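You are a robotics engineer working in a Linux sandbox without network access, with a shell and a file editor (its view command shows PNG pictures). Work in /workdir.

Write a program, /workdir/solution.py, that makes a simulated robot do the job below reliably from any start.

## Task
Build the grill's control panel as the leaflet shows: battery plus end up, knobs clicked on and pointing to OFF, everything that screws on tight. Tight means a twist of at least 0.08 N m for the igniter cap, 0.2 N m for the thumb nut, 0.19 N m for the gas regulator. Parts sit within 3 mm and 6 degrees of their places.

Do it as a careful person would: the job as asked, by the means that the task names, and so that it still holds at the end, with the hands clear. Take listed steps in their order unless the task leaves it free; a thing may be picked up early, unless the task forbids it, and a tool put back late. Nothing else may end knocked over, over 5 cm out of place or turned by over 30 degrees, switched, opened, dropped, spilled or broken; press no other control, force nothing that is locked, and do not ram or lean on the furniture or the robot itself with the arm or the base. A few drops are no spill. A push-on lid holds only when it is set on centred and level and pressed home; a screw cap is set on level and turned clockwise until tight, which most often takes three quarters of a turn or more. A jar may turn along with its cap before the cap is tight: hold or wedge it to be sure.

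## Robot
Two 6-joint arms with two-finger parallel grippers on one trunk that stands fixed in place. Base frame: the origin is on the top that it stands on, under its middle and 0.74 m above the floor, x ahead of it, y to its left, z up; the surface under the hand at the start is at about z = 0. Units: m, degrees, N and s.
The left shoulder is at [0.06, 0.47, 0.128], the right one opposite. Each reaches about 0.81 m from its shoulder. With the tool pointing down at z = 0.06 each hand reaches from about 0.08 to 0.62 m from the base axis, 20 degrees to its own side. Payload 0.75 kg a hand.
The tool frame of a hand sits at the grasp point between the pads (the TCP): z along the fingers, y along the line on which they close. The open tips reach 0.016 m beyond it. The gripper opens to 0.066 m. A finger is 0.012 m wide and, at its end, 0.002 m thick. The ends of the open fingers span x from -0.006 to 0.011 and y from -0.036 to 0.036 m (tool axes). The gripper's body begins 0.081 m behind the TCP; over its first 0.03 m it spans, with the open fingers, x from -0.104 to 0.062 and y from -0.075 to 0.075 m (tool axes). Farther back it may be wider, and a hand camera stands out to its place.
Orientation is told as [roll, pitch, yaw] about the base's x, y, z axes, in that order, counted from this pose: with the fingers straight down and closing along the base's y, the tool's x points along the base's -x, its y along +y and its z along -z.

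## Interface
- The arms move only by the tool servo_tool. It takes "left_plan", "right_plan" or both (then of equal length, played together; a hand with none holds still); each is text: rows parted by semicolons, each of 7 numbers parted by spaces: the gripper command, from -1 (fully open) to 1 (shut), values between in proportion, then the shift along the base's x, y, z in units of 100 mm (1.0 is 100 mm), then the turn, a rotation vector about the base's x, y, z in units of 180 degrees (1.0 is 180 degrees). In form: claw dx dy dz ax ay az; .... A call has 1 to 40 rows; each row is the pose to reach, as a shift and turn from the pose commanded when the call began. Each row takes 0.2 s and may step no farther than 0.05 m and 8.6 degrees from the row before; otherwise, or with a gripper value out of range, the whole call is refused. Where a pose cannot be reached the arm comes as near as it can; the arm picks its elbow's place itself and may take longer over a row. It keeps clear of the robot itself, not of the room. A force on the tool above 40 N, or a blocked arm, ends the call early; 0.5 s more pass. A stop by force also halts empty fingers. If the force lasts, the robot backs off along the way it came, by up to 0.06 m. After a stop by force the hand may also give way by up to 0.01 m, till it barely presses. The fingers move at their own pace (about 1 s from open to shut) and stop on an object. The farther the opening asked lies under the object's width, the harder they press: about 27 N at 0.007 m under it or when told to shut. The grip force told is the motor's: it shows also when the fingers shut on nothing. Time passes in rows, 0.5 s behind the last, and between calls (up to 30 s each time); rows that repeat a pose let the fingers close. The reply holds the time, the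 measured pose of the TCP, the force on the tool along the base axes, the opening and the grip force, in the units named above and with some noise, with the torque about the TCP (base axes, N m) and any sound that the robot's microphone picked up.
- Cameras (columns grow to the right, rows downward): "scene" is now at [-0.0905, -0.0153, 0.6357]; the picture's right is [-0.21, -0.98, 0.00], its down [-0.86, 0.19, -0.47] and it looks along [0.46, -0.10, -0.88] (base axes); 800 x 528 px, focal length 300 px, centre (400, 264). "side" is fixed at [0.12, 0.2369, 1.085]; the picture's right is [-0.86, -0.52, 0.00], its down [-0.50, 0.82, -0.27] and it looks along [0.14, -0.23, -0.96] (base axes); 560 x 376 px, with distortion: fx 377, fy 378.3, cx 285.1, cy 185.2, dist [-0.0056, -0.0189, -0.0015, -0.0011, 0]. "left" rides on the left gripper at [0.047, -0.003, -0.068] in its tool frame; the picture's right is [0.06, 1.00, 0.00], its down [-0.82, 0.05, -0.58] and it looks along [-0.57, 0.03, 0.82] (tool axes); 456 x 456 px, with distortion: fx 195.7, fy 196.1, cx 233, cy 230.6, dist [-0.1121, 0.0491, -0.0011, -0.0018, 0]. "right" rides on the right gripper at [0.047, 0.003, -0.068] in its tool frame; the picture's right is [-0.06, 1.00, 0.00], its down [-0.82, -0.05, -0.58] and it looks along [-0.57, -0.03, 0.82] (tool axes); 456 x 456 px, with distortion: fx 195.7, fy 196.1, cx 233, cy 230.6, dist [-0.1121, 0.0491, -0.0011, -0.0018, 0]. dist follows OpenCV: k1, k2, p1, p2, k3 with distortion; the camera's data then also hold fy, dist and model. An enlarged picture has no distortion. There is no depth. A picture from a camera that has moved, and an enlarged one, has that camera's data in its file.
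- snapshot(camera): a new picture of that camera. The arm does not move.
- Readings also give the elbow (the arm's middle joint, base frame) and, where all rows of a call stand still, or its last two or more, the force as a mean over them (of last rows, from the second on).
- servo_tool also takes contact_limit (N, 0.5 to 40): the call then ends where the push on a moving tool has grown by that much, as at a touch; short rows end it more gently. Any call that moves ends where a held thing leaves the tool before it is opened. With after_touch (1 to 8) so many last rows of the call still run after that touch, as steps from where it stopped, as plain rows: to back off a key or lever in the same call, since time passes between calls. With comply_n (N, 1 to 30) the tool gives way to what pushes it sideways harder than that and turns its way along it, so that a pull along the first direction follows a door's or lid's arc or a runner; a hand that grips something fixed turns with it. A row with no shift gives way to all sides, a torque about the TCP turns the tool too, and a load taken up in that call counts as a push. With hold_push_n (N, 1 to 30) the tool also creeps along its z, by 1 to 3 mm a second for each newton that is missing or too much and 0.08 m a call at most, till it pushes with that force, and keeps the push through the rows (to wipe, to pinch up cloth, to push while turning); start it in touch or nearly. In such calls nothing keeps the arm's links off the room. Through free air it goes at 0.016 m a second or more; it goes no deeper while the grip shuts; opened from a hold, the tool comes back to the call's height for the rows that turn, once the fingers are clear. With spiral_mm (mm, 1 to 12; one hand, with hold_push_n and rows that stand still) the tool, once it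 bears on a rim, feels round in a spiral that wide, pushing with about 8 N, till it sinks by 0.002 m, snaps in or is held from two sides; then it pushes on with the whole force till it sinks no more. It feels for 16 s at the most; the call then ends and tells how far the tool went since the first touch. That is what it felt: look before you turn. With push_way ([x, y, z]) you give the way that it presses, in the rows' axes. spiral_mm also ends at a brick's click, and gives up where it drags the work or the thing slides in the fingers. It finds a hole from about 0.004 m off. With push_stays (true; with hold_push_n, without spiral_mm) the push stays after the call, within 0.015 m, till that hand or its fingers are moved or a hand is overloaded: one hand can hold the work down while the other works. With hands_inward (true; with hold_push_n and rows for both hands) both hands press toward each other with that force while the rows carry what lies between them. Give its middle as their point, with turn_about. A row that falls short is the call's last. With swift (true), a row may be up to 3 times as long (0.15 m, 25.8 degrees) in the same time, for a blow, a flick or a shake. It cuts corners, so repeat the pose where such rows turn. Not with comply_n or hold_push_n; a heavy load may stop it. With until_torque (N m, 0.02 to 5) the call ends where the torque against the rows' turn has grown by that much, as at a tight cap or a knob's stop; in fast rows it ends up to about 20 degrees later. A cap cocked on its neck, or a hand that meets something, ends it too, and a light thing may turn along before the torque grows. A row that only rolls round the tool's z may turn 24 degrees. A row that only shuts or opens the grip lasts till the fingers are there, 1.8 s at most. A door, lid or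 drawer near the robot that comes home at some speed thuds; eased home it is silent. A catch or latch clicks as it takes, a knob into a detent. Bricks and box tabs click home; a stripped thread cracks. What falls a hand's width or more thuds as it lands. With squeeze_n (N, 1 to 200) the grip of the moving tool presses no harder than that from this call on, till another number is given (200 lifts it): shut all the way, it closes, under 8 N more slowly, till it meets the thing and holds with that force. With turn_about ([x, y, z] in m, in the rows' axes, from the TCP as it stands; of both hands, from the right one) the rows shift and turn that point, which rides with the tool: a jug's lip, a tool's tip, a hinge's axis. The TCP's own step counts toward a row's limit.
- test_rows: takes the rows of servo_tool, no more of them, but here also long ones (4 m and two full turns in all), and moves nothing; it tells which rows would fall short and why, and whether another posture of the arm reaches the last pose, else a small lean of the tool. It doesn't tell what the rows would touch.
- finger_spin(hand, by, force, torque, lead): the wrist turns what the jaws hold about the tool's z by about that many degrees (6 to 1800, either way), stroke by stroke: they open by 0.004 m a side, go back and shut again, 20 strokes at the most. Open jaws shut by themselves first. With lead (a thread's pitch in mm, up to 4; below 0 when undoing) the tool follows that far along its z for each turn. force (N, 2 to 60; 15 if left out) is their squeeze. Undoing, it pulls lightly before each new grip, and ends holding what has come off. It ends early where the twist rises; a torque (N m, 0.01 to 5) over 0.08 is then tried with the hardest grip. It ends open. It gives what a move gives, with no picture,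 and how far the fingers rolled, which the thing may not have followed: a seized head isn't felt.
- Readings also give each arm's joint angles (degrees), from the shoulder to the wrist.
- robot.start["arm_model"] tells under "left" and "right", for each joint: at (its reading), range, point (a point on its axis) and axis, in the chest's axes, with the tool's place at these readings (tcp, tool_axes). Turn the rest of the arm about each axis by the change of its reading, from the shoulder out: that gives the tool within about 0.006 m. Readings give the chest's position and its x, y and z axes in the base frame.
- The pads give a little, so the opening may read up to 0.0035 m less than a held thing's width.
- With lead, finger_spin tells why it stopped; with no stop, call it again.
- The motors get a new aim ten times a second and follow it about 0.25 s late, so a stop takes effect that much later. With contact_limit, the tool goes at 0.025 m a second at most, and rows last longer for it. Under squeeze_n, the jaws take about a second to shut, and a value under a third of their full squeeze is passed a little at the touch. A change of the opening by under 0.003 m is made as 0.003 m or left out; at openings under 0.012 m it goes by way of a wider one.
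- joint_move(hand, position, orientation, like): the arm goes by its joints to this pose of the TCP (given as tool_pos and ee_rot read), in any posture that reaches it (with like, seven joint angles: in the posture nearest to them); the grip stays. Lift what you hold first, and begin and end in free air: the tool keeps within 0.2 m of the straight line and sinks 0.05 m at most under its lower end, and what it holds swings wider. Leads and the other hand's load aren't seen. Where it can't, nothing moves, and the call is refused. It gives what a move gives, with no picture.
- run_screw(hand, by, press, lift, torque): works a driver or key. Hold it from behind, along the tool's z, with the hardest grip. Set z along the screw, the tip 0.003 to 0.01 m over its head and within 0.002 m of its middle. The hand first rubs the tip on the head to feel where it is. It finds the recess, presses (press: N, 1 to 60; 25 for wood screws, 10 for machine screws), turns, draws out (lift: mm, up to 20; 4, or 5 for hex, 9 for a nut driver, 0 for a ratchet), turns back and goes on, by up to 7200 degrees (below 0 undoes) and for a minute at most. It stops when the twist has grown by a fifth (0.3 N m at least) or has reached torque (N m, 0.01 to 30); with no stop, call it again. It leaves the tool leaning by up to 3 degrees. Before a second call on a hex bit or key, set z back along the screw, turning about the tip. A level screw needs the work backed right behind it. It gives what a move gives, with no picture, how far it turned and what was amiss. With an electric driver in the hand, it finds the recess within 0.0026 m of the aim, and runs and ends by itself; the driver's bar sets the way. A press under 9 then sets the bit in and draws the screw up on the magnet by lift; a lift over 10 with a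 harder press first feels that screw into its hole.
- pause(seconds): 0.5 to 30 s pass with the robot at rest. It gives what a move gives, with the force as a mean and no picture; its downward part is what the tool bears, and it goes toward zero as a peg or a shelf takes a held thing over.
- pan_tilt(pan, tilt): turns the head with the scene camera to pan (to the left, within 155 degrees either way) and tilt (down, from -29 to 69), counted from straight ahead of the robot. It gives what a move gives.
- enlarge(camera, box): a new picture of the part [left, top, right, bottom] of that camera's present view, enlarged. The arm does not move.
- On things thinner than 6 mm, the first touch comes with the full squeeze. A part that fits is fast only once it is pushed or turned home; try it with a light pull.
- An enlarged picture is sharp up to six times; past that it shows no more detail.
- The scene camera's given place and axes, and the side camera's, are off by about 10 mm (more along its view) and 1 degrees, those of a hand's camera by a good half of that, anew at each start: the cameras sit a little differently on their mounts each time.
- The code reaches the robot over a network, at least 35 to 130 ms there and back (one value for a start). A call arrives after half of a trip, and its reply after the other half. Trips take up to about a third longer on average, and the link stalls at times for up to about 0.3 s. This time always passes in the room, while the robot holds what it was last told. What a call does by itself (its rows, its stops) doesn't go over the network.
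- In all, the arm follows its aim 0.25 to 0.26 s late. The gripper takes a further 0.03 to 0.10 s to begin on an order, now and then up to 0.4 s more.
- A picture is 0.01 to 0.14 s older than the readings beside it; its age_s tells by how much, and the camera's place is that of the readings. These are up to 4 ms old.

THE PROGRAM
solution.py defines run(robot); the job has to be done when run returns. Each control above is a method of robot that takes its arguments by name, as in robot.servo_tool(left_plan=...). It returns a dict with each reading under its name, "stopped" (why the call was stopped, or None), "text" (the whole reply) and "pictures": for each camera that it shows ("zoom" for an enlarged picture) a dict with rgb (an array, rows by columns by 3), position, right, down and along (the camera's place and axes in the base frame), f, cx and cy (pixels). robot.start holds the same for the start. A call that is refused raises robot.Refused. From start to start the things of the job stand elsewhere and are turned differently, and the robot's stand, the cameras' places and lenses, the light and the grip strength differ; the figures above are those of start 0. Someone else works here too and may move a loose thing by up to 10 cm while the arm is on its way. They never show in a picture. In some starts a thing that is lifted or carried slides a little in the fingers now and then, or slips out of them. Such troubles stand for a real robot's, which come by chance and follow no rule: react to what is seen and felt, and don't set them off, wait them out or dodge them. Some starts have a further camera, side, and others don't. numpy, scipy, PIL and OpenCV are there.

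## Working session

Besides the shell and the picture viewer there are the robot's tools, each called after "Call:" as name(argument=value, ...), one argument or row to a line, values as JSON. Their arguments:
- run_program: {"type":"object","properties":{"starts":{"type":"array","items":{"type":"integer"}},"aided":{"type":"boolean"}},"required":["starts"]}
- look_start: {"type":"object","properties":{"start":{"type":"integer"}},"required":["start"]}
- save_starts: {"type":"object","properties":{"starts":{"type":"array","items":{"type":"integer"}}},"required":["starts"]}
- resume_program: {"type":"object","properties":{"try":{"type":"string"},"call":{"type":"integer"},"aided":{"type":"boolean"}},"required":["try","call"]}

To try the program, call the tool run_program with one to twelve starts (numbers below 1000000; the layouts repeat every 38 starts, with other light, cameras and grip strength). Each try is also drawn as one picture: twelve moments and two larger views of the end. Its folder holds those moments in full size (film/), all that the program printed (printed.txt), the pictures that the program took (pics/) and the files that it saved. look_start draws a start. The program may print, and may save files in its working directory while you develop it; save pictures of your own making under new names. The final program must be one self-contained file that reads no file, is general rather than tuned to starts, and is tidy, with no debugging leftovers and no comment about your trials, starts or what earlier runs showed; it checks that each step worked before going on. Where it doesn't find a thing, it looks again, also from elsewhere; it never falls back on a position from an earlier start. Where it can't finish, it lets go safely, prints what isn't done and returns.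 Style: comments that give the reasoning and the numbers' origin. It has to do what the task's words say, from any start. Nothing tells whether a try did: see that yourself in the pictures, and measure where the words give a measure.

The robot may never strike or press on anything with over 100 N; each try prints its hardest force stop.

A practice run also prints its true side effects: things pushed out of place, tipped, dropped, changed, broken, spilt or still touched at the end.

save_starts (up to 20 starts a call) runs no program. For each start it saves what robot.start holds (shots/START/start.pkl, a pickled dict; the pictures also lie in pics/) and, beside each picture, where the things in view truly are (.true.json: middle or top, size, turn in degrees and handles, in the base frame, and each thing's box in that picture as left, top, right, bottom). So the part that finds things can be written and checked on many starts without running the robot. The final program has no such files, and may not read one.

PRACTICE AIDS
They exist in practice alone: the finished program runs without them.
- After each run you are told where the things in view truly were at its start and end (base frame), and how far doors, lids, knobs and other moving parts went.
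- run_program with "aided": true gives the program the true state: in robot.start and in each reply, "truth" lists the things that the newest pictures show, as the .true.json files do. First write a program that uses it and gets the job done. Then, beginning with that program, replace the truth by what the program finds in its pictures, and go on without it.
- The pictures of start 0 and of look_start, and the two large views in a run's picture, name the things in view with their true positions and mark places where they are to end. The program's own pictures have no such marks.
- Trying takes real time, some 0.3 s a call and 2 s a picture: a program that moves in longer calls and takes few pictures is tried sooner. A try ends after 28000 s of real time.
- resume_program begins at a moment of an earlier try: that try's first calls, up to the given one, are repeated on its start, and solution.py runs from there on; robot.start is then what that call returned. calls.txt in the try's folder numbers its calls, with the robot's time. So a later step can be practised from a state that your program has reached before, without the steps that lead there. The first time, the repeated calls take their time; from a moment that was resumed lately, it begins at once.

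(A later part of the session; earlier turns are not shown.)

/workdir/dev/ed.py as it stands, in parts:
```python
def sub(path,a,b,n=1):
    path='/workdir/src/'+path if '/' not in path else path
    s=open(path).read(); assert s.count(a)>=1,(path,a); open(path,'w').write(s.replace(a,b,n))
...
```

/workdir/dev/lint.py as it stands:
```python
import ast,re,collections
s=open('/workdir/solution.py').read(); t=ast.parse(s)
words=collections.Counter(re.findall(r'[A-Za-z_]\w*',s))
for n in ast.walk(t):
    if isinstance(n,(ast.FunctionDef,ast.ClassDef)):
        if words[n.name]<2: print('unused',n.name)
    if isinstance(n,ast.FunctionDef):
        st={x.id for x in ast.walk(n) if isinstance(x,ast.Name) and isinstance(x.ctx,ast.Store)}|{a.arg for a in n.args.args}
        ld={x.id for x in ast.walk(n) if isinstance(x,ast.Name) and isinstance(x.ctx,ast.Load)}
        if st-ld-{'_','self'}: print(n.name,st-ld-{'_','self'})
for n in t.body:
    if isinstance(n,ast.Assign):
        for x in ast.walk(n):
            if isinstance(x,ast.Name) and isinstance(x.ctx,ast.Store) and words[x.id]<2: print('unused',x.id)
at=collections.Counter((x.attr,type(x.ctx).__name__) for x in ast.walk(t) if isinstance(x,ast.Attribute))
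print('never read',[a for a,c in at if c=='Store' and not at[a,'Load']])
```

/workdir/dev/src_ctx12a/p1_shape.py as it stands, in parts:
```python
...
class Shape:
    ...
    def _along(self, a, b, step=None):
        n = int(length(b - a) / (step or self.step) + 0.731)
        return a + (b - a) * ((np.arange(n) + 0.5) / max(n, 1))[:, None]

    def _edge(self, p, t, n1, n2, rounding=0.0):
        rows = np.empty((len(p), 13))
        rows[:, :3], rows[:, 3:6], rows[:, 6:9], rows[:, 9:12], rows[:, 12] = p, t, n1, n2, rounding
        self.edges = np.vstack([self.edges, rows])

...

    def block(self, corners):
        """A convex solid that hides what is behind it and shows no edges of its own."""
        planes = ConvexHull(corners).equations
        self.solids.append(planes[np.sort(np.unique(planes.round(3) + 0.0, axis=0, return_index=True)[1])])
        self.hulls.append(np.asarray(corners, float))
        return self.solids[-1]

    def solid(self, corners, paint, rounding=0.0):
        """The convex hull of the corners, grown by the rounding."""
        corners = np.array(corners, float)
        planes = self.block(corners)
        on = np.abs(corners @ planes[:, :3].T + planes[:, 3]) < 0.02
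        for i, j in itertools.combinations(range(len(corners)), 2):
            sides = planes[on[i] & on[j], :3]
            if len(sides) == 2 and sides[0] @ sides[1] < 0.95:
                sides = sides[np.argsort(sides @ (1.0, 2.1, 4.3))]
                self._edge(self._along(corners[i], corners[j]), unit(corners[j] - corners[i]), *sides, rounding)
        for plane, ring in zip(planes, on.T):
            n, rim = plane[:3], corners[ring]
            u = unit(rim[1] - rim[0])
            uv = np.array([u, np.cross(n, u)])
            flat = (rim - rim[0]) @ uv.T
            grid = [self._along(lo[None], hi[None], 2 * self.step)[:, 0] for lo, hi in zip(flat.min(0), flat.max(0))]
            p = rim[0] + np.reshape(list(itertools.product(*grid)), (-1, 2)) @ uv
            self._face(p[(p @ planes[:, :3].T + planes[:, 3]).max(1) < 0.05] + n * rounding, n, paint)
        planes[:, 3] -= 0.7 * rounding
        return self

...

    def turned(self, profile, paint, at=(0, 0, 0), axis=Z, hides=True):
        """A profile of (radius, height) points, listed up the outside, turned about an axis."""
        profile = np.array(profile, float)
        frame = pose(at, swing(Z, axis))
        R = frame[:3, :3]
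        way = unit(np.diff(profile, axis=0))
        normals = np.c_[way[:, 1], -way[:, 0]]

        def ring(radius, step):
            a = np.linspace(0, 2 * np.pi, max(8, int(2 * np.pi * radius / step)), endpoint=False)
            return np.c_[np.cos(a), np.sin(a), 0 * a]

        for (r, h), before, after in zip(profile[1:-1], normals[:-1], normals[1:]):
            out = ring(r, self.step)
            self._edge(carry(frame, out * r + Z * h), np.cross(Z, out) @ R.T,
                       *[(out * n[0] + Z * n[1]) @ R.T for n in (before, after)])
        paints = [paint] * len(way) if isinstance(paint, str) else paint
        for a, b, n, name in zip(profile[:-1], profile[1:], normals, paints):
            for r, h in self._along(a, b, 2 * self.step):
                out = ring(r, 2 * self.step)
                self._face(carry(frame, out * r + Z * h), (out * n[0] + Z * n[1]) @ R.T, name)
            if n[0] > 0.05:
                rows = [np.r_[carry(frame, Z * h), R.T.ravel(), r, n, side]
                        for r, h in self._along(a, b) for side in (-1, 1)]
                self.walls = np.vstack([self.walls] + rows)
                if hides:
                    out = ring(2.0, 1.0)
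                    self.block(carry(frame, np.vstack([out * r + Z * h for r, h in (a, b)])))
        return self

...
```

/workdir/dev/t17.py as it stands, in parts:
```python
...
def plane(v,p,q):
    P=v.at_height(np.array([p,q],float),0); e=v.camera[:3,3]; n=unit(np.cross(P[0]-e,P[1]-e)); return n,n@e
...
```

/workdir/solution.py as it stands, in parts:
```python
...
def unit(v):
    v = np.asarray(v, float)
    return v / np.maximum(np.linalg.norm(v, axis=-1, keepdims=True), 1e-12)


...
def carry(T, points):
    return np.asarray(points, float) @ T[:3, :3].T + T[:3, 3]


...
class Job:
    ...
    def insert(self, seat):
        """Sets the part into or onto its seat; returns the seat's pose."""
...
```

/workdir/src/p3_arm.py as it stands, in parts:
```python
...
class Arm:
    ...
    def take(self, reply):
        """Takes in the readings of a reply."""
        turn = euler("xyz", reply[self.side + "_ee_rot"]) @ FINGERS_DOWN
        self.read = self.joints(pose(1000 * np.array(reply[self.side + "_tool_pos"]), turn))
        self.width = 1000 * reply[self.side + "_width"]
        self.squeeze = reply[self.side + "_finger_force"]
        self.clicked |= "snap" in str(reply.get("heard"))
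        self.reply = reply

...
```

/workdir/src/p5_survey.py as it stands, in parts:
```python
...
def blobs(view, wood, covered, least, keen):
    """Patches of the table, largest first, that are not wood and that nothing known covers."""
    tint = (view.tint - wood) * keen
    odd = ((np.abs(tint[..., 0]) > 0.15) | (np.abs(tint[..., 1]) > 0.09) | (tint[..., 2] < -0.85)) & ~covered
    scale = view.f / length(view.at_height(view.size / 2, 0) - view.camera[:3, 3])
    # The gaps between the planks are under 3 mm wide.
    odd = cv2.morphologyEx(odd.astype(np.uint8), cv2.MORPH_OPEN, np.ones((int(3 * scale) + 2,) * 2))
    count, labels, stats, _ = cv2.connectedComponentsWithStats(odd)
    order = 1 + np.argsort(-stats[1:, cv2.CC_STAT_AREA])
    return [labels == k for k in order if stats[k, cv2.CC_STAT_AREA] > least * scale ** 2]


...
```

```bash
cd /workdir && sed -n 1,330p src/p7_job.py
```

```text
# ---------------------------------------------------------------------------------------------
# Handling the parts
# ---------------------------------------------------------------------------------------------

LOOK_HEIGHT = 102.0         # a part's foot passes over the finished work at this height
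SLEEVE = 6.0                # how deep a bezel reaches into the panel's hole
# Where to try a part that catches: the seats leave it about 1 mm to each side, and sights err by as much.
CROSS = 1.3 * np.array([(0, 0), (1, 0), (-1, 0), (0, 1), (0, -1)])
SQUARE = 1.5 * np.array([(0, 0), (1, 1), (-1, -1), (1, -1), (-1, 1)])


class Job:
    def __init__(self, robot):
        self.robot = robot
        self.bench = Bench(robot)
        self.planner = Planner(self.bench)
        self.survey = Survey(self.bench)
        self.arm = self.grip = self.thing = None        # the hand at work, its grip and its part
        self.taken = None                               # the pose that the part was taken from
        self.hold = self.gripped = None                 # the part's pose in the tool's frame: now, and at first
        self.seat = None                                # the seat that it is brought to
        self.tries = self.strokes = 0                   # how often it has been fastened, and how far screwed on
        self.doubts = []                                # what was mounted but could not be made right

    def travel(self, arm, goal):
        """Takes a hand, with what it holds, up and over to a pose."""
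        load = None if self.hold is None else Shape().add(self.thing.kind.shape, self.hold)
        # A way that ends a few millimetres short of its course is simply taken up again from there.
        if not arm.follow(self.planner.route(arm, arm.tool, goal, load, but=self.thing)):
            if arm.reply["stopped"]:
                raise Setback(f"the {arm.side} arm stopped: {arm.reply['stopped']}")
            arm.run(self.planner.route(arm, arm.tool, goal, load, but=self.thing))

    def park(self, but=None):
        for arm in sorted(self.bench.arms, key=lambda each: each is not self.arm):
            if arm is not but and length(gap(arm.tool, arm.rest)) > 30:
                self.travel(arm, arm.rest)

    # Looking

    def sight(self, reach, anew=False, least=0.55):
        """Finds the part with the hand's camera, within reach of where it was; anew, with no regard to how it lay.
        False if it turns out to lie another way than was thought."""
        thing, kind, arm = self.thing, self.thing.kind, self.arm
        view = arm.look(carry(thing.T, kind.shape.bounds(reach)), border=0.03)
        others = self.survey.others(but=thing)
        # The table fixes its height and lean; the work doesn't.
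        spread = (8, 8, 3, 4, 4, 6) if thing.raised else (8, 8, 2, 0.7, 0.7, 6)
        near = locate(kind.shape, [thing.T], view, reach, spread, others)
        rivals = []
        if kind.steady and not kind.period:
            # A disc on its head looks much like one on its foot.
            rivals.append(locate(kind.shape, [thing.T @ pose(Z * kind.height, X * 180)], view, reach, spread, others))
        if kind is KNOB:
            # Only its stripe, which is hidden while it lies on its side, tells one end from the other.
            reverse = fit(kind.shape, spun(near.T, 180), [view], spread, others)
            rivals += [reverse] * (reverse.support > near.support + 0.08)
        if kind is PANEL and thing.raised:
            # On the stems it may hang rolled about its length.
            level = pose(thing.middle, Z * yaw_of(thing.T))
            rolled = [level @ pose(turn=X * roll) @ pose(Z * -kind.height / 2) for roll in range(-60, 61, 12)]
            rivals += [locate(kind.shape, [T], view, reach, (8, 8, 6, 6, 6, 4), others) for T in rolled]
        wood = self.survey.wood(view)
        doubtful = not thing.sure and (near.support < 0.7 or tilt_of(near.T) > 4)
        if kind.waist and (anew or doubtful or near.support < 0.55):
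            around = reach if thing.raised else max(reach, 20)
            rivals.append(recognise(kind, thing.middle, view, around, wood, others, thing.raised))
        rivals = [each for each in rivals if kind.misfit(near.T, each.T) > 4 or each.support > near.support + 0.1]
        found = max([near, *rivals], key=lambda each: merit(view, kind, each, wood, others))
        mounted = [self.bench.manifold @ each.T for each in self.bench.mounted if each.kind is kind]
        # True fits match the colours by 0.6 and more; the panel's back, which has no stripes, by 0.5.
        painted = paint_match(view, kind.shape, found.T, wood, others) > (0.7 if kind is PANEL else 0.35)
        if found.support < least or not painted or any(length(gap(T, found.T)[:3]) < 20 for T in mounted):
            self.bench.loose.remove(thing)
            raise Setback(f"the {kind.name} is not where it was")
        thing.T, thing.sure = found.T, True
        return found is near

    def sight_held(self, knocked=False):
        """Finds how the part sits in the fingers; False if it does not show there.
        All of this is reckoned in the tool's frame."""
        arm, kind = self.arm, self.thing.kind
        view = arm.look(carry(arm.tool @ self.hold, kind.shape.bounds(8)), border=0.03)
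        view.camera, fingers = arm.mount, [(fingers_shape(round(arm.width)), pose(), 1.5)]
        # A picture tells little along its line of sight, so the pose that it was gripped at weighs in.
        found = fit(kind.shape, self.hold, [view], (0.7, 0.3, 0.7, 0.5, 0.5, 0.7), fingers, (8, 5, 3, 2), self.gripped)
        if found.support < 0.9:
            # Between flat pads it can slide along them, pivot about the line on which they close, and roll.
            guesses = [pose(Z * (PAD[2] + slide), Y * pivot) @ pose(Z * -PAD[2]) @ spun(self.hold, roll)
                       for slide in range(-4, 13, 4) for pivot in range(-48, 49, 6)
                       for roll in ((-7, 0, 7) if kind.period and kind.waist else (0,))]
            slid = locate(kind.shape, guesses, view, 12, (4, 0.5, 4, 0.7, 8, 3), fingers, tries=5)
            # A pivot can hide faint edges and so seem to fit; unless the part was knocked, it has to be clear.
            better = slid.support - found.support > 0.07 + kind.misfit(self.hold, slid.T) / (500 if knocked else 120)
            if better and slid.support > 0.5 and abs(slid.T[1, 3] - self.hold[1, 3]) < 2.5:
                found, self.gripped = slid, slid.T
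        if found.support >= 0.5:
            self.hold = found.T
        return found.support >= 0.5

    def check_hold(self, knocked=False):
        """Makes sure that the part still sits in the fingers about as it was meant to."""
        if not self.sight_held(knocked):
            raise Setback(f"the {self.thing.kind.name} does not show in the fingers")
        if self.thing.kind.misfit(self.hold, inv(self.grip.G)) > 12:
            raise Setback(f"the {self.thing.kind.name} has turned in the fingers")

    def sight_work(self, seat):
        """The manifold's pose as the hand's camera sees it around a seat."""
        arm, reach, expected = self.arm, max(70, self.thing.kind.radius + 20), self.bench.manifold
        view = arm.look(carry(expected @ seat, corners((-reach, reach), (-45, 45), (-20, 30))), border=0.03)
        found = locate(self.bench.work, [expected], view, 10, (4, 4, 3, 0.4, 0.4, 0.7), self.in_the_way())
        if found.support < 0.45:
            raise Setback("the manifold is not where it was")
        return found.T

    def in_the_way(self):
        """The fingers and the part, which hide some of the work from the hand's camera."""
        held = self.thing.T if self.hold is None else self.arm.tool @ self.hold
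        return [self.arm.fingers(), (self.thing.kind.shape, held, 2)]

    def sight_seat(self, seat):
        """The pose that the part is to come to."""
        kind, mounted = self.thing.kind, self.bench.mounted
        work = self.sight_work(seat)
        if kind.onto is None:
            return work @ seat
        # The part that it goes on has about a millimetre of play in its own seat.
        host = min((each for each in mounted if each.kind is kind.onto), key=lambda each: length(gap(each.T, seat)[:2]))
        if host.kind is PANEL:
            return work @ host.T @ inv(PANEL.seats[0]) @ seat
        view = self.arm.look(carry(work @ host.T, host.kind.shape.bounds(8)), border=0.03)
        others = [(each.kind.shape, work @ each.T, 0.5) for each in mounted if each is not host]
        # Only its top stands out of the panel, and the rim of the hole would draw a single fit to it.
        shape, expected = host.kind.shape.above(DECK - PLATE + 3), work @ host.T
        fits = [fit(shape, shifted(expected, (*aside, 0)), [view], (1.5, 1.5, 0.7, 0.3, 0.3, 0.3),
                    self.in_the_way() + others, (8, 5, 3, 2), expected) for aside in (*CROSS, *SQUARE[1:])]
        found = max(fits, key=lambda each: each.support)
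        top = carry(found.T if found.support > 0.5 else expected, Z * host.kind.height)
        return shifted(work @ seat, (top - carry(work @ seat, Z * (top - (work @ seat)[:3, 3])[2])) * (1, 1, 0))

    def sight_pocket(self, seat, place):
        """A pocket's pose from close by, where the camera's faults are the same for it as for the part over it."""
        box = self.thing.kind.shape.bounds(8)
        view = self.arm.look(np.vstack([carry(place, box), carry(self.arm.tool @ self.hold, box)]), border=0.03)
        around = Shape().add(self.bench.work, inv(seat))
        found = fit(around, place, [view], (1.5, 1.5, 1, 0.2, 0.2, 0.3), self.in_the_way(), (8, 5, 3, 2))
        return found.T if found.support > 0.6 else place

    def inspect(self, seat):
        """Looks at a part that has been let go on the work; returns its pose in the manifold's frame."""
        arm, thing, kind = self.arm, self.thing, self.thing.kind
        work = self.sight_work(seat)
        place = work @ seat
        view = arm.look(carry(place, kind.shape.bounds(15)), border=0.03)
        others = [arm.fingers(), (self.bench.work, work, 0.5)]
        # The seat's own edges lie close by and would draw a fit to them, so it is begun all over the play.
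        fits = [fit(kind.shape, shifted(place, 0.7 * np.r_[aside, 0]), [view], (0.7, 0.7, 1, 0.5, 0.5, 1), others,
                    (5, 3, 2), place) for aside in CROSS]
        # On the seat's axis its height shows well; a part that hangs askew fits only when let lean.
        fits += [fit(kind.shape, shifted(place, Z * up), [view], (0.7, 0.7, 2, lean, lean, 4), others)
                 for up, lean in [(0, 0.5), (5, 0.5), (10, 0.5), (4, 5), (10, 5)]]
        if kind is KNOB:
            fits.append(fit(kind.shape, spun(place, 180), [view], (0.7, 0.7, 2, 0.5, 0.5, 4), others))
        if max(each.support for each in fits) < 0.7:
            leaning = [place @ pose(Z * 8, euler("Z", yaw) @ X * lean)
                       for yaw in range(0, 360, 45) for lean in (12, 24)]
            fits.append(locate(kind.shape, leaning, view, 8, (3, 3, 3, 6, 6, 4), others, tries=8))
        found = max(fits, key=lambda each: each.support + 0.06 * kind.sits(place, each.T))
        # The rim of an empty seat can pass for two thirds of the part's edges, but has another colour.
        painted = paint_match(view, kind.shape, found.T, self.survey.wood(view), others) > 0.35
        if found.support < (0.5 if painted else 0.8):
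            raise Setback(f"the {kind.name} does not show in its seat")
        thing.T = found.T
        return inv(work) @ found.T

    def look_out(self, arm, T):
        """Brings an open hand to a pose to look from; False if it cannot go there."""
        T = arm.within_reach(T)
        room = clearance(self.planner.cloud(), T, [hand_shape(round(OPEN))])
        if arm.leeway(T) < 1 or room < 12 or not arm.can_take(T):
            return False
        self.park(but=arm)
        self.arm = arm
        arm.grip(OPEN)
        self.travel(arm, T)
        return True

    def look_at(self, thing):
        """Brings a hand over a part, from another side each time."""
        sides = list(itertools.product(self.bench.arms, range(0, 360, 30)))
        for k in self.bench.random.permutation(len(sides)):
            arm, yaw = sides[k]
            if self.look_out(arm, hand_pose(thing.middle * (1, 1, 0) + Z * (TRAVEL_HEIGHT + 16), yaw)):
                self.thing = thing
                return
        raise Setback(f"no hand can look at the {thing.kind.name}")

    def find_on_work(self, thing):
        """Looks how a part lies that was let go or lost over the work. From one side the work's
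        own edges can pass for it, so it has to show clearly and the same from a second."""
        others = [other for other in self.bench.loose if other is not thing]
        # It has stayed about where it was, or rolled off that onto the panel or the manifold's plate.
        deck = DECK if any(each.kind is PANEL for each in self.bench.mounted) else PLATE
        lost, fallen = thing.T, shifted(thing.T, Z * (deck + 13 - thing.middle[2]))
        for T, reach in ((lost, 20), (fallen, 40), (lost, 35), (fallen, 60)):
            thing.T, self.bench.loose = T, others + [thing]
            with contextlib.suppress(Setback):
                self.look_at(thing)
                self.sight(reach, anew=True)
                self.look_at(thing)
                if self.sight(8, least=0.7):
                    return
        thing.T, self.bench.loose = lost, others

    def seek(self, kind):
        """Looks for a part all over the table with the hands' cameras: first around the place
        where it was lost, or else behind the arms' bases, where the head does not see."""
        lost = self.thing if self.thing is not None and self.thing.kind is kind else None
        likely = [lost.middle] if lost else [arm.shoulder * (1, 1.4, 0) + X * 150 for arm in self.bench.arms]
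        lookouts = [(arm, hand_pose(arm.shoulder * (1, 1, 0) + euler("Z", waist) @ (reach, 0, 150), waist))
                    for arm in self.bench.arms for waist in np.linspace(arm.low[0] + 4, arm.high[0] - 4, 5)
                    for reach in (220, 380, 530)]
        for arm, T in sorted(lookouts, key=lambda each: min(length(each[1][:3, 3] - at) for at in likely)):
            if self.look_out(arm, T):
                views = [arm.look(carry(arm.tool, corners((-100, 90), span, [150])), border=0)
                         for span in ((-190, 10), (-10, 190))]
                self.survey.comb(arm.look, views, np.mean([self.survey.wood(view) for view in views], axis=0))
                if any(thing.kind is kind for thing in self.bench.loose):
                    return
        raise Setback(f"no {kind.name} is to be seen")

    # Taking and setting down

    def pick(self, thing, plan):
        """Takes a part up; False if a close look calls for another plan."""
        self.arm, self.grip, self.thing = plan.grip.arm, plan.grip, thing
        arm, grip, kind, thing.T = self.arm, self.grip, thing.kind, plan.start
        arm.grip(grip.opening)
        self.travel(arm, shifted(thing.T @ grip.G, Z * (grip.clear + 8)))
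        if not self.sight(20) or length(gap(plan.start, thing.T) * (1, 1, 0, 1, 1, 1)) > 15:
            return False
        arm.go(shifted(thing.T @ grip.G, Z * grip.clear), within=2)
        arm.go(shifted(thing.T @ grip.G, Z * 5), stride=15)
        if not self.sight(6):
            return False
        arm.go(thing.T @ grip.G, within=1)
        arm.grip(0)
        # The fingers bring its axis midway between them.
        self.taken, hold = thing.T, inv(arm.tool) @ thing.T
        along = Z * (carry(inv(hold), PAD)[2])
        turn = pose(turn=swing(hold[:3, 2], hold[:3, 2] * (1, 0, 1)))[:3, :3] @ hold[:3, :3]
        self.hold = self.gripped = pose(carry(hold, along) * (1, 0, 1) - turn @ along, turn)
        if abs(arm.width - grip.width) > 5:
            self.release()
            raise Setback(f"the fingers did not close on the {kind.name} as expected")
        arm.go(shifted(arm.tool, Z * 10), stride=10)
        if not self.sight_held():
            arm.go(thing.T @ grip.G, stride=5, pressing=True)
            self.release()
            raise Setback(f"the {kind.name} does not show in the fingers")
        # Above its foot plate the arm's base stands out farther than it looks, to about 110 mm.
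        outward = (thing.middle - arm.shoulder) * (1, 1, 0)
        short = 122 + min(kind.radius, 30) - length(outward)
        if short > 0:
            arm.go(shifted(arm.tool, unit(outward) * short + Z * 3), stride=10)
        return True

    def release(self):
        """Opens the fingers and lifts them off the part."""
        arm, grip = self.arm, self.grip
        arm.relax()
        self.thing.T, self.hold = arm.tool @ self.hold, None
        arm.grip(min(grip.width + 10, OPEN))
        arm.go(arm.within_reach(shifted(arm.tool, Z * grip.clear)), stride=15)

    def set_down(self, T):
        """Puts the part on the table at pose T and looks how it has come to rest."""
        arm, thing, kind = self.arm, self.thing, self.thing.kind
        self.travel(arm, shifted(T @ self.grip.G, Z * 25))
        self.sight_held()
        # If it has turned in the fingers, the hand makes up for that where it has the room.
        tool = T @ inv(self.hold)
        if over_table(tool, OPEN) < 1 or arm.leeway(tool) < 2:
            tool = T @ self.grip.G
            tool = shifted(tool, -Z * carry(tool, np.vstack([carry(self.hold, kind.skin), TIPS]))[:, 2].min())
        self.lower(tool @ self.hold, 1.5)
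        self.release()
        if 4 < tilt_of(thing.T) < kind.steady + 8:
            thing.T = pose(thing.middle * (1, 1, 0), pose(turn=swing(thing.T[:3, 2], Z))[:3, :3] @ thing.T[:3, :3])
        thing.sure = False
        self.sight(15)

    # Mounting

    def align(self, seat):
        """Looks at the seat and brings the part over it; returns the seat's pose."""
        arm, kind = self.arm, self.thing.kind
        over = shifted(self.bench.manifold @ seat, Z * (LOOK_HEIGHT - seat[2, 3])) @ inv(self.hold)
        # The part would hide its seat, so the look is taken with the part held aside.
        if kind is PANEL:
            aside = 60 * over[:3, 1] * np.sign(over[:3, 1] @ (arm.shoulder - over[:3, 3]))
        else:
            aside = -(max(kind.radius, 14) + 10) * unit(over[:3, 0] * (1, 1, 0))
        self.travel(arm, arm.within_reach(shifted(over, aside)))
        self.check_hold()
        place = self.sight_seat(seat)
        top, near = (self.tool_over(place, max(height, kind.mouth + 18)) for height in (LOOK_HEIGHT - seat[2, 3], 0))
        arm.run(np.vstack([arm.line(arm.tool, top), arm.line(top, near)]), stride=20)
        return place

    def tool_over(self, place, height):
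        return self.arm.within_reach(shifted(place, Z * height) @ inv(self.hold))

    def height_over(self, place):
        return (self.arm.tool @ self.hold - place)[2, 3]

    def hover(self, place, ledge):
        """Comes down to 3 mm over a ledge, again and again until the part is well centred there."""
        arm, kind, too_high = self.arm, self.thing.kind, 0
        for attempt in range(6):
            arm.settle(self.tool_over(place, ledge + 3))
            miss = gap(shifted(place, Z * (ledge + 3)), arm.tool @ self.hold)
            too_high += miss[2] > 4
            if too_high == 2:
                raise Setback(f"something is in the way of the {kind.name}")
            aside = length(miss[:2]) + abs(np.radians(miss[5])) * kind.radius * bool(kind.period)
            if aside < 0.6 + 0.15 * attempt and abs(miss[2]) < 2.5:
```

```bash
cd /workdir && sed -n 330,600p src/p7_job.py; sed -n 78,86p dev/h.py
```

```text
            if aside < 0.6 + 0.15 * attempt and abs(miss[2]) < 2.5:
                break

    def lower(self, place, floor):
        """Lowers the part to 4 mm under a height over a place, or until it bears on something before that."""
        # The arm gives about 1 mm to each newton, so steps of 9 mm press gently.
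        for height in np.maximum(np.arange(self.height_over(place) - 12, floor - 16, -9), floor - 4):
            self.arm.go(self.tool_over(place, height), stride=4, pressing=True)
            if self.height_over(place) > height + 6 and self.arm.reply[self.arm.side + "_ft_force"][2] > 3:
                break

    def sink(self, place, ledge, floor, slack, asides):
        """Lowers the part past a ledge to its floor; where it catches, it is lifted and tried a little aside.
        Heights are read to about a millimetre, so the slack grows with each try that ends near the floor."""
        for attempt, aside in enumerate(asides):
            self.arm.settle(self.tool_over(place, ledge + 10))
            self.check_hold(knocked=attempt > 0)
            self.hover(place @ pose((*aside, 0)), ledge)
            self.lower(place @ pose((*aside, 0)), floor)
            if self.height_over(place) < floor + slack:
                return True
            slack += 0.3 * (self.height_over(place) < floor + slack + 1.5)
            self.arm.relax()
        return False

    def insert(self, seat):
        """Sets the part into or onto its seat; returns the seat's pose."""
        arm, kind = self.arm, self.thing.kind
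        for asides in (CROSS, SQUARE, 2 * CROSS):
            place = self.align(seat)
            if kind in (VALVE, IGNITER):
                place = self.sight_pocket(seat, place)
            down = self.sink(place, kind.mouth, SLEEVE + 12 if kind is BEZEL else kind.rest, kind.slack, asides)
            if down and kind is BEZEL:
                # Its sleeve is in the hole once the fingertips, which reach below its disc, are on the panel.
                tips = max(SLEEVE - carry(inv(self.hold), TIPS)[:, 2].min(), 0.5)
                down = self.sink(place, SLEEVE, tips, 1.8, asides)
            if down:
                if kind.torque:
                    # It also comes down if it tips over on the end of the thread.
                    self.check_hold(knocked=True)
                return place
            arm.go(self.tool_over(place, kind.mouth + 10), stride=6)
        raise Setback(f"the {kind.name} does not go into its seat")

    def regrip(self, place, roll):
        """Lets go of a part on its thread, rolls the hand and takes hold again with the roll axis on the thread's."""
        arm = self.arm
        arm.relax()
        arm.grip(self.grip.width + 9)
        arm.roll(roll)
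        turn = pose(turn=swing(arm.tool[:3, 2], -place[:3, 2]))[:3, :3] @ arm.tool[:3, :3]
        arm.go(pose(place[:3, 3] + Z * (self.grip.G[2, 3] + 1), turn), within=1)
        arm.grip(0)
        if abs(arm.width - self.grip.width) > 5:
            raise Setback(f"the {self.thing.kind.name} has come off its thread")

    def tighten(self, place, roll):
        """Turns on in small steps, from a fresh grip; returns the highest twist that was felt."""
        arm, twists = self.arm, [0.0]
        self.regrip(place, roll)
        while len(twists) < 8 and max(twists) < self.thing.kind.torque + 0.15:
            arm.roll(arm.read[5] + arm.lag[5] + 3, turn=2)
            twists.append(arm.reply[arm.side + "_torque"][2])
        return twists

    def screw(self, place):
        """Screws the part down stroke by stroke; True if it came tight. The reading of the twist holds up to
        0.07 N m of the wrist's friction and some noise, so twice that is aimed at on top, and more than once.
        The fingers slip on a thumb nut's facets at about that twist, so they try from several sides."""
        arm, kind = self.arm, self.thing.kind
        if length(carry(self.hold, Z * 10)[:2]) > 3 or angle_between(self.hold[:3, 2], -Z) > 2.5:
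            self.regrip(place, -168)
        for _ in range(12):
            self.strokes += 1
            if not arm.roll(168, turn=12, until_torque=0.08):
                twists = []
                for roll in (0, 20, -25, 35, -10):
                    twists.append(max(self.tighten(place, roll)))
                    if sum(twist > kind.torque + 0.13 for twist in twists) == 2:
                        break
                if max(twists) > kind.torque + 0.07:
                    return True
            self.regrip(place, -168)
        return False

    def unscrew(self, place):
        """Takes a part off its thread again, by as many strokes as it went on."""
        for _ in range(self.strokes):
            self.regrip(place, 168)
            self.arm.roll(-168, turn=12)
        self.hold = self.gripped = inv(self.arm.tool) @ shifted(place, Z * self.thing.kind.rest)
        self.strokes = 0

    def press_home(self):
        """Presses a knob on, harder each time; True once it has clicked."""
        for force in (12, 18, 24, 30):
            self.arm.push(force)
            if self.arm.clicked:
                return True
        return False

    def fasten(self, place):
        """Makes the part fast if it is of such a kind, lets go and looks whether it sits as it should."""
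        kind, seat = self.thing.kind, self.seat
        self.tries += kind.fastens
        try:
            fast = self.screw(place) if kind.torque else self.press_home() if kind.clicks else True
        finally:
            self.release()
        found = self.inspect(seat)
        seated = kind.sits(seat, found)
        if not (seated and fast):
            trouble = f"the {kind.name} " + ("is not fast" if seated else "does not sit in its place")
            if self.tries < 3:
                raise Setback(trouble)
            self.doubts.append(trouble)
        self.count_in(seat, found)

    def count_in(self, seat, found):
        """From now on the part belongs to the work."""
        thing, kind = self.thing, self.thing.kind
        if kind.sits(seat, found):
            # Its height and lean are the seat's; only within its play is the picture a better guide.
            play = np.array([1.2, 1.2, 0, 0, 0, np.degrees(1.2 / kind.radius)])
            found = moved(seat, np.clip(gap(seat, found), -play, play))
        self.bench.loose.remove(thing)
        self.bench.mounted.append(Thing(kind, found))
        self.bench.work = Shape().add(self.bench.work, pose()).add(kind.shape, found)
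        self.thing, self.tries, self.strokes = None, 0, 0

    def refasten(self):
        """Takes hold again of a part that is on its thread or stem. To lift it would be to lift the work."""
        arm, grip, kind, seat = self.arm, self.grip, self.thing.kind, self.seat
        arm.grip(grip.opening)
        self.travel(arm, arm.within_reach(shifted(self.bench.manifold @ seat @ grip.G, Z * (grip.clear + kind.rest))))
        tries, self.tries = self.tries, 0
        found = self.inspect(seat)
        off = gap(seat, found)
        if length(off[:2]) > 4 or off[2] > kind.mouth - 2 or kind.clicks and kind.misfit(seat, found) > 8:
            raise Setback(f"the {kind.name} has come off")
        self.tries, place = tries, shifted(self.thing.T, -Z * off[2])
        arm.go(self.thing.T @ grip.G, within=1)
        arm.grip(0)
        self.hold = self.gripped = inv(arm.tool) @ self.thing.T
        if kind.torque and off[2] >= 4:
            # It may have gone on askew.
            self.unscrew(place)
            place = self.insert(seat)
        self.fasten(place)

    # The whole job

    def fill(self, kind, seat):
        """Brings a part of a kind to a seat, in as many moves as that takes."""
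        if self.tries:
            return self.refasten()
        looks = 0
        for _ in range(20):
            if not any(thing.kind is kind for thing in self.bench.loose):
                self.seek(kind)
            plans = {thing: self.planner.plan(thing, seat) for thing in self.bench.loose if thing.kind is kind}
            # One that lies on the work comes first, since it may be in the seat's way.
            thing = min(plans, key=lambda each: (not each.raised, plans[each].cost))
            plan, place = plans[thing], self.bench.manifold @ seat
            if not kind.fastens and length(gap(place, thing.T)[:3]) < 6 and kind.misfit(place, thing.T) < 8:
                # It may have slipped out of the fingers right into its seat.
                self.look_at(thing)
                found = self.inspect(seat)
                if kind.sits(seat, found):
                    return self.count_in(seat, found)
            if plan.grip is None:
                # It may lie otherwise than it seemed.
                looks += 1
                if looks > 2:
                    raise Setback(f"no hand can take the {kind.name}")
                self.look_at(thing)
                self.sight(30, anew=True)
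                continue
            self.park(but=plan.grip.arm)
            if all(plan.grip.arm.can_take(T @ plan.grip.G) for T in (plan.start, plan.end)) and self.pick(thing, plan):
                if plan.final:
                    self.seat, self.arm.clicked = inv(self.bench.manifold) @ plan.end, False
                    return self.fasten(self.insert(self.seat))
                self.set_down(plan.end)
        raise Setback(f"the {kind.name} cannot be brought to its seat")

    def prepare(self):
        self.bench.calibrate()
        self.bench.spot_leaflet()
        self.survey.run()

    def let_go(self):
        """Lets go where the hand is. A part that has slipped may have been caught again farther up,
        so whatever the fingers have is first lowered until it bears on something."""
        if self.hold is not None:
            thing, held = self.thing, self.arm.tool @ self.hold
            if self.arm.width > 2:
                with contextlib.suppress(Setback):
                    self.lower(shifted(held, -Z * lowest_point(held, [thing.kind.shape])), -12)
                self.release()
            else:
                thing.T, self.hold = held, None
            thing.T = self.planner.landing(thing)

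    def clear_hands(self):
        """Sets down what is held, on a free place if it is still in its grip, and takes both arms aside."""
        if self.hold is not None:
            self.tries = 0
        for _ in range(2):
            if self.hold is not None and abs(self.arm.width - self.grip.width) < 5:
                _, there = self.planner.berth(self.thing.kind, self.grip, self.taken, self.planner.cloud(self.thing))
                with contextlib.suppress(Setback):
                    self.set_down(self.taken if there is None else there)
        self.let_go()
        self.park()

    def recover(self):
        """After a setback: frees the hands and finds everything anew."""
        self.clear_hands()
        self.bench.check_manifold()
        if self.thing is not None and self.thing.raised and not self.tries:
            self.find_on_work(self.thing)
            self.park()
        self.survey.run()

    def build(self):
        """Goes through the leaflet's steps. Whatever goes wrong, it takes stock anew and tries the step again."""
        setbacks = collections.Counter()
        troubled = False
        while len(self.bench.mounted) < len(STEPS):
            done = len(self.bench.mounted)
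            try:
                if self.bench.leaflet is None:
                    self.prepare()
                elif troubled:
                    self.recover()
                troubled = False
                self.fill(*STEPS[done])
            except Exception as reason:
                setbacks[done] += 1
                troubled = True
                if setbacks[done] > 7:
                    raise
                print(f"Trying again, because {reason}.")


def run(robot):
    job = Job(robot)
    for step in (job.build, job.clear_hands, job.let_go):
        try:
            step()
        except Exception as reason:
            print(f"Given up, because {reason}.")
    for doubt in job.doubts:
        print(f"Not right: {doubt}.")
    left = [kind.name for kind, _ in STEPS[len(job.bench.mounted):]]
    print(f"Not done: {', '.join(left)}." if left else "All parts are mounted.")
    for a,v in zip(b.arms,d['arms']): a.__dict__.update(v)
    b.head.told,b.head.mount=d['head']; j.prepare=lambda:None
    return j
_wrap(Job,'pick',lambda s,t,p:('PICK',t.kind.name,p.grip.arm.side,'final',p.final,'cost',float(p.cost),'w',p.grip.width,p.start[:3,3],'tilt',float(tilt_of(p.start)),'q',p.grip.arm.joints(p.start@p.grip.G)),
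      lambda s,r,t,p:(' picked w',s.arm.width,'F',s.arm.squeeze,'hold-nominal',gap(inv(p.grip.G),s.hold)) if r else (' replan',t.T[:3,3],'tilt',float(tilt_of(t.T)),_rel()))
_wrap(Job,'set_down',lambda s,T:('SETDOWN',T[:3,3],'tilt',float(tilt_of(T))),lambda s,r,T:(' set',gap(T,s.thing.T),'tilt',float(tilt_of(s.thing.T)),_rel()))
_wrap(Job,'align',lambda s,seat:(' ALIGN',seat[:3,3],'q',s.arm.joints(s.bench.manifold@seat@inv(s.hold))),lambda s,r,seat:(' aligned',gap(r,s.arm.tool@s.hold),'hold-nominal',gap(inv(s.grip.G),s.hold),_rel()))
_wrap(Job,'lower',None,lambda s,r,p,fl:(' lowered',float(s.height_over(p)-fl),gap(p,s.arm.tool@s.hold),'F',_force(s),_rel()))
_wrap(Arm,'push',None,lambda s,r,f,**k:(' pushed',f,'at',s.tool[:3,3],'F',_force(_S['job']),s.clicked))
```

```bash
cd /workdir && cp -r src dev/src_ctx13a && python3 - <<'E'
import sys; sys.path.insert(0,'dev')
from ed import sub
sub('src/p5_survey.py','    count, labels, stats, _ = cv2.connectedComponentsWithStats(odd)','    _, labels, stats, _ = cv2.connectedComponentsWithStats(odd)')
sub('src/p3_arm.py','        self.squeeze = reply[self.side + "_finger_force"]\n','')
sub('dev/h.py',"s.arm.squeeze","s.arm.reply[s.arm.side+'_finger_force']")
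sub('src/p1_shape.py','axis=Z, hides=True):','axis=Z):')
sub('src/p1_shape.py','''                if hides:
                    out = ring(2.0, 1.0)
                    self.block(carry(frame, np.vstack([out * r + Z * h for r, h in (a, b)])))
''','''                out = ring(2.0, 1.0)
                self.block(carry(frame, np.vstack([out * r + Z * h for r, h in (a, b)])))
''')
sub('src/p1_shape.py','''    def block(self, corners):
        """A convex solid that hides what is behind it and shows no edges of its own."""
        planes = ConvexHull(corners).equations
        self.solids.append(planes[np.sort(np.unique(planes.round(3) + 0.0, axis=0, return_index=True)[1])])
        self.hulls.append(np.asarray(corners, float))
        return self.solids[-1]

    def solid(self, corners, paint, rounding=0.0):
        """The convex hull of the corners, grown by the rounding."""
        corners = np.array(corners, float)
        planes = self.block(corners)
        on = np.abs(corners @ planes[:, :3].T + planes[:, 3]) < 0.02
        for i, j in itertools.combinations(range(len(corners)), 2):''','''    def block(self, hull):
        """A convex solid, given by its corners, that hides what is behind it and shows no edges of its own."""
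        planes = ConvexHull(hull).equations
        self.solids.append(planes[np.sort(np.unique(planes.round(3) + 0.0, axis=0, return_index=True)[1])])
        self.hulls.append(np.asarray(hull, float))
        return self.solids[-1]

    def solid(self, hull, paint, rounding=0.0):
        """A convex solid, given by its corners and grown by the rounding."""
        hull = np.array(hull, float)
        planes = self.block(hull)
        on = np.abs(hull @ planes[:, :3].T + planes[:, 3]) < 0.02
        for i, j in itertools.combinations(range(len(hull)), 2):''')
sub('src/p1_shape.py','self._edge(self._along(corners[i], corners[j]), unit(corners[j] - corners[i]), *sides, rounding)','self._edge(self._along(hull[i], hull[j]), unit(hull[j] - hull[i]), *sides, rounding)')
sub('src/p1_shape.py','n, rim = plane[:3], corners[ring]','n, rim = plane[:3], hull[ring]')
E
python3 dev/build.py && python3 dev/lint.py; python3 -c "
import importlib.util,time
t=time.time()
s=importlib.util.spec_from_file_location('s','solution.py'); m=importlib.util.module_from_spec(s); s.loader.exec_module(m); print('ok',time.time()-t, len(m.STEPS))"; awk 'length>120' solution.py | wc -l; grep -n -i "start [0-9]\|trial\|debug\|run 0" solution.py | head
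```

```text
2199 lines
never read []
ok 0.4640522003173828 16
0
```

Call:
run_program(
  starts=[114,115,116,117],
)

```text
start 114: the program ran to its end; ended at 1583 s after 1078 calls; force stops 0; side effects: none; picture: runs/051_start114/film.png
truly, at the start (base frame, m): gas manifold middle [0.334, -0.022, 0.036], turned -88.0 degrees; gas valve middle [0.107, 0.174, 0.031], turned -41.0 degrees; knob bezel middle [0.062, 0.322, 0.007], turned -112.0 degrees; gas valve middle [0.218, 0.005, 0.031], turned 135.0 degrees; knob bezel middle [0.258, -0.274, 0.007], turned 110.0 degrees; gas valve middle [0.296, 0.287, 0.031], turned -85.0 degrees; knob bezel middle [0.128, -0.364, 0.007], turned 174.0 degrees; spark igniter middle [0.379, 0.234, 0.026], turned 108.0 degrees; igniter battery middle [0.239, -0.059, 0.025], turned 58.0 degrees; front panel middle [0.515, 0.11, 0.007], turned 82.0 degrees; burner knob middle [0.451, -0.195, 0.013], turned -26.0 degrees; burner knob middle [0.473, -0.383, 0.013], turned -172.0 degrees; burner knob middle [0.311, -0.393, 0.013], turned 17.0 degrees; thumb nut middle [0.385, -0.269, 0.008], turned 143.0 degrees; thumb nut middle [0.381, -0.533, 0.008], turned 136.0 degrees; igniter cap middle [0.108, 0.005, 0.015], turned -161.0 degrees
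truly, at the end (base frame, m): gas manifold middle [0.332, -0.021, 0.036], turned -88.0 degrees; gas valve middle [0.342, -0.088, 0.051], turned -88.0 degrees; knob bezel middle [0.334, -0.089, 0.06], turned 99.0 degrees; gas valve middle [0.34, -0.025, 0.051], turned -88.0 degrees; knob bezel middle [0.331, 0.037, 0.06], turned 19.0 degrees; gas valve middle [0.338, 0.037, 0.051], turned -88.0 degrees; knob bezel middle [0.333, -0.025, 0.06], turned 108.0 degrees; spark igniter middle [0.337, -0.154, 0.046], turned 89.0 degrees; igniter battery middle [0.338, -0.154, 0.055], turned 119.0 degrees; front panel middle [0.333, -0.056, 0.052], turned -88.0 degrees; burner knob middle [0.331, 0.037, 0.081], turned -88.0 degrees; burner knob middle [0.333, -0.025, 0.081], turned -88.0 degrees; burner knob middle [0.335, -0.088, 0.081], turned -88.0 degrees; thumb nut middle [0.339, -0.201, 0.066], turned -19.0 degrees; thumb nut middle [0.328, 0.089, 0.066], turned 147.0 degrees; igniter cap middle [0.337, -0.154, 0.077], turned -119.0 degrees
All parts are mounted.

start 115: the program ran to its end; ended at 1591 s after 1024 calls; force stops 0; side effects: none; picture: runs/051_start115/film.png
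truly, at the start (base frame, m): gas manifold middle [0.333, -0.084, 0.036], turned -92.0 degrees; gas valve middle [0.248, 0.221, 0.031], turned -92.0 degrees; knob bezel middle [0.266, 0.383, 0.007], turned 21.0 degrees; gas valve middle [0.486, 0.2, 0.031], turned -30.0 degrees; knob bezel middle [0.378, 0.167, 0.007], turned 20.0 degrees; gas valve middle [0.223, 0.131, 0.031], turned -148.0 degrees; knob bezel middle [0.084, -0.059, 0.007], turned -33.0 degrees; spark igniter middle [0.106, 0.194, 0.026], turned -73.0 degrees; igniter battery middle [0.184, -0.09, 0.025], turned -98.0 degrees; front panel middle [0.462, -0.027, 0.007], turned -89.0 degrees; burner knob middle [0.31, -0.396, 0.013], turned 44.0 degrees; burner knob middle [0.475, -0.429, 0.013], turned -109.0 degrees; burner knob middle [0.259, -0.456, 0.013], turned -9.0 degrees; thumb nut middle [0.538, -0.078, 0.008], turned -33.0 degrees; thumb nut middle [0.16, 0.006, 0.008], turned -49.0 degrees; igniter cap middle [0.175, -0.342, 0.015], turned -43.0 degrees
truly, at the end (base frame, m): gas manifold middle [0.332, -0.084, 0.036], turned -93.0 degrees; gas valve middle [0.34, -0.089, 0.051], turned -93.0 degrees; knob bezel middle [0.333, -0.089, 0.06], turned -82.0 degrees; gas valve middle [0.342, -0.027, 0.051], turned -93.0 degrees; knob bezel middle [0.336, -0.027, 0.06], turned 136.0 degrees; gas valve middle [0.336, -0.15, 0.051], turned -92.0 degrees; knob bezel middle [0.33, -0.15, 0.06], turned -19.0 degrees; spark igniter middle [0.326, -0.217, 0.046], turned -96.0 degrees; igniter battery middle [0.326, -0.217, 0.055], turned -71.0 degrees; front panel middle [0.33, -0.118, 0.052], turned -93.0 degrees; burner knob middle [0.333, -0.089, 0.081], turned -93.0 degrees; burner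 knob middle [0.335, -0.026, 0.081], turned -93.0 degrees; burner knob middle [0.329, -0.15, 0.081], turned -93.0 degrees; thumb nut middle [0.324, -0.264, 0.066], turned 178.0 degrees; thumb nut middle [0.337, 0.026, 0.066], turned -164.0 degrees; igniter cap middle [0.326, -0.217, 0.077], turned -63.0 degrees
Trying again, because the left arm stopped: stopped in row 1 (left hand): the held thing left the tool; the commanded pose is now the measured one.
All parts are mounted.

start 116: the program ran to its end; ended at 1472 s after 978 calls; force stops 0; side effects: none; picture: runs/051_start116/film.png
truly, at the start (base frame, m): gas manifold middle [0.325, -0.086, 0.036], turned -91.0 degrees; gas valve middle [0.078, 0.336, 0.031], turned 116.0 degrees; knob bezel middle [0.096, -0.022, 0.007], turned 15.0 degrees; gas valve middle [0.161, 0.149, 0.031], turned 119.0 degrees; knob bezel middle [0.232, 0.199, 0.007], turned -96.0 degrees; gas valve middle [0.523, 0.284, 0.031], turned 3.0 degrees; knob bezel middle [0.446, 0.171, 0.007], turned 143.0 degrees; spark igniter middle [0.297, 0.41, 0.026], turned -59.0 degrees; igniter battery middle [0.216, -0.348, 0.025], turned -132.0 degrees; front panel middle [0.473, -0.08, 0.007], turned -90.0 degrees; burner knob middle [0.215, -0.115, 0.013], turned 35.0 degrees; burner knob middle [0.149, -0.203, 0.013], turned -117.0 degrees; burner knob middle [0.284, -0.453, 0.013], turned 72.0 degrees; thumb nut middle [0.093, -0.254, 0.008], turned 114.0 degrees; thumb nut middle [0.202, 0.007, 0.008], turned 78.0 degrees; igniter cap middle [0.461, -0.408, 0.015], turned -48.0 degrees
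truly, at the end (base frame, m): gas manifold middle [0.325, -0.086, 0.036], turned -91.0 degrees; gas valve middle [0.331, -0.153, 0.051], turned -91.0 degrees; knob bezel middle [0.324, -0.154, 0.06], turned 28.0 degrees; gas valve middle [0.333, -0.091, 0.051], turned -91.0 degrees; knob bezel middle [0.325, -0.092, 0.06], turned 28.0 degrees; gas valve middle [0.333, -0.03, 0.051], turned -91.0 degrees; knob bezel middle [0.326, -0.031, 0.06], turned 127.0 degrees; spark igniter middle [0.323, -0.219, 0.046], turned 86.0 degrees; igniter battery middle [0.323, -0.219, 0.055], turned -177.0 degrees; front panel middle [0.324, -0.122, 0.052], turned -91.0 degrees; burner knob middle [0.326, -0.091, 0.081], turned -91.0 degrees; burner knob middle [0.324, -0.153, 0.081], turned -91.0 degrees; burner knob middle [0.326, -0.029, 0.081], turned -91.0 degrees; thumb nut middle [0.323, -0.266, 0.066], turned 60.0 degrees; thumb nut middle [0.326, 0.024, 0.066], turned 71.0 degrees; igniter cap middle [0.323, -0.219, 0.077], turned -21.0 degrees
Trying again, because the knob is not where it was.
All parts are mounted.

start 117: the program ran to its end; ended at 1337 s after 910 calls; force stops 0; side effects: none; picture: runs/051_start117/film.png
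truly, at the start (base frame, m): gas manifold middle [0.356, 0.017, 0.036], turned -92.0 degrees; gas valve middle [0.462, 0.356, 0.031], turned -64.0 degrees; knob bezel middle [0.195, 0.364, 0.007], turned -90.0 degrees; gas valve middle [0.253, 0.406, 0.031], turned 177.0 degrees; knob bezel middle [0.194, -0.053, 0.007], turned -28.0 degrees; gas valve middle [0.198, 0.529, 0.031], turned -8.0 degrees; knob bezel middle [0.184, 0.035, 0.007], turned -104.0 degrees; spark igniter middle [0.367, 0.265, 0.026], turned 153.0 degrees; igniter battery middle [0.287, -0.251, 0.025], turned 104.0 degrees; front panel middle [0.519, -0.158, 0.007], turned -87.0 degrees; burner knob middle [0.096, -0.24, 0.013], turned 3.0 degrees; burner knob middle [0.329, -0.308, 0.013], turned -169.0 degrees; burner knob middle [0.217, -0.199, 0.013], turned 52.0 degrees; thumb nut middle [0.451, -0.125, 0.008], turned -169.0 degrees; thumb nut middle [0.295, -0.428, 0.008], turned 138.0 degrees; igniter cap middle [0.228, -0.267, 0.015], turned 134.0 degrees
truly, at the end (base frame, m): gas manifold middle [0.354, 0.017, 0.036], turned -92.0 degrees; gas valve middle [0.363, 0.074, 0.051], turned -92.0 degrees; knob bezel middle [0.356, 0.074, 0.06], turned -47.0 degrees; gas valve middle [0.361, 0.011, 0.051], turned -92.0 degrees; knob bezel middle [0.352, -0.049, 0.06], turned 169.0 degrees; gas valve middle [0.359, -0.051, 0.051], turned -92.0 degrees; knob bezel middle [0.354, 0.011, 0.06], turned 59.0 degrees; spark igniter middle [0.349, -0.116, 0.046], turned -95.0 degrees; front panel middle [0.353, -0.018, 0.052], turned -92.0 degrees; burner knob middle [0.356, 0.074, 0.081], turned -93.0 degrees; burner knob middle [0.352, -0.05, 0.081], turned -92.0 degrees; burner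 knob middle [0.354, 0.011, 0.081], turned -92.0 degrees; thumb nut middle [0.348, -0.163, 0.066], turned -62.0 degrees; thumb nut middle [0.358, 0.127, 0.066], turned 140.0 degrees; igniter cap middle [0.349, -0.116, 0.077], turned 160.0 degrees; gas regulator middle [0.36, 0.19, 0.067], turned -96.0 degrees
Trying again, because the bezel is not where it was.
All parts are mounted.
```

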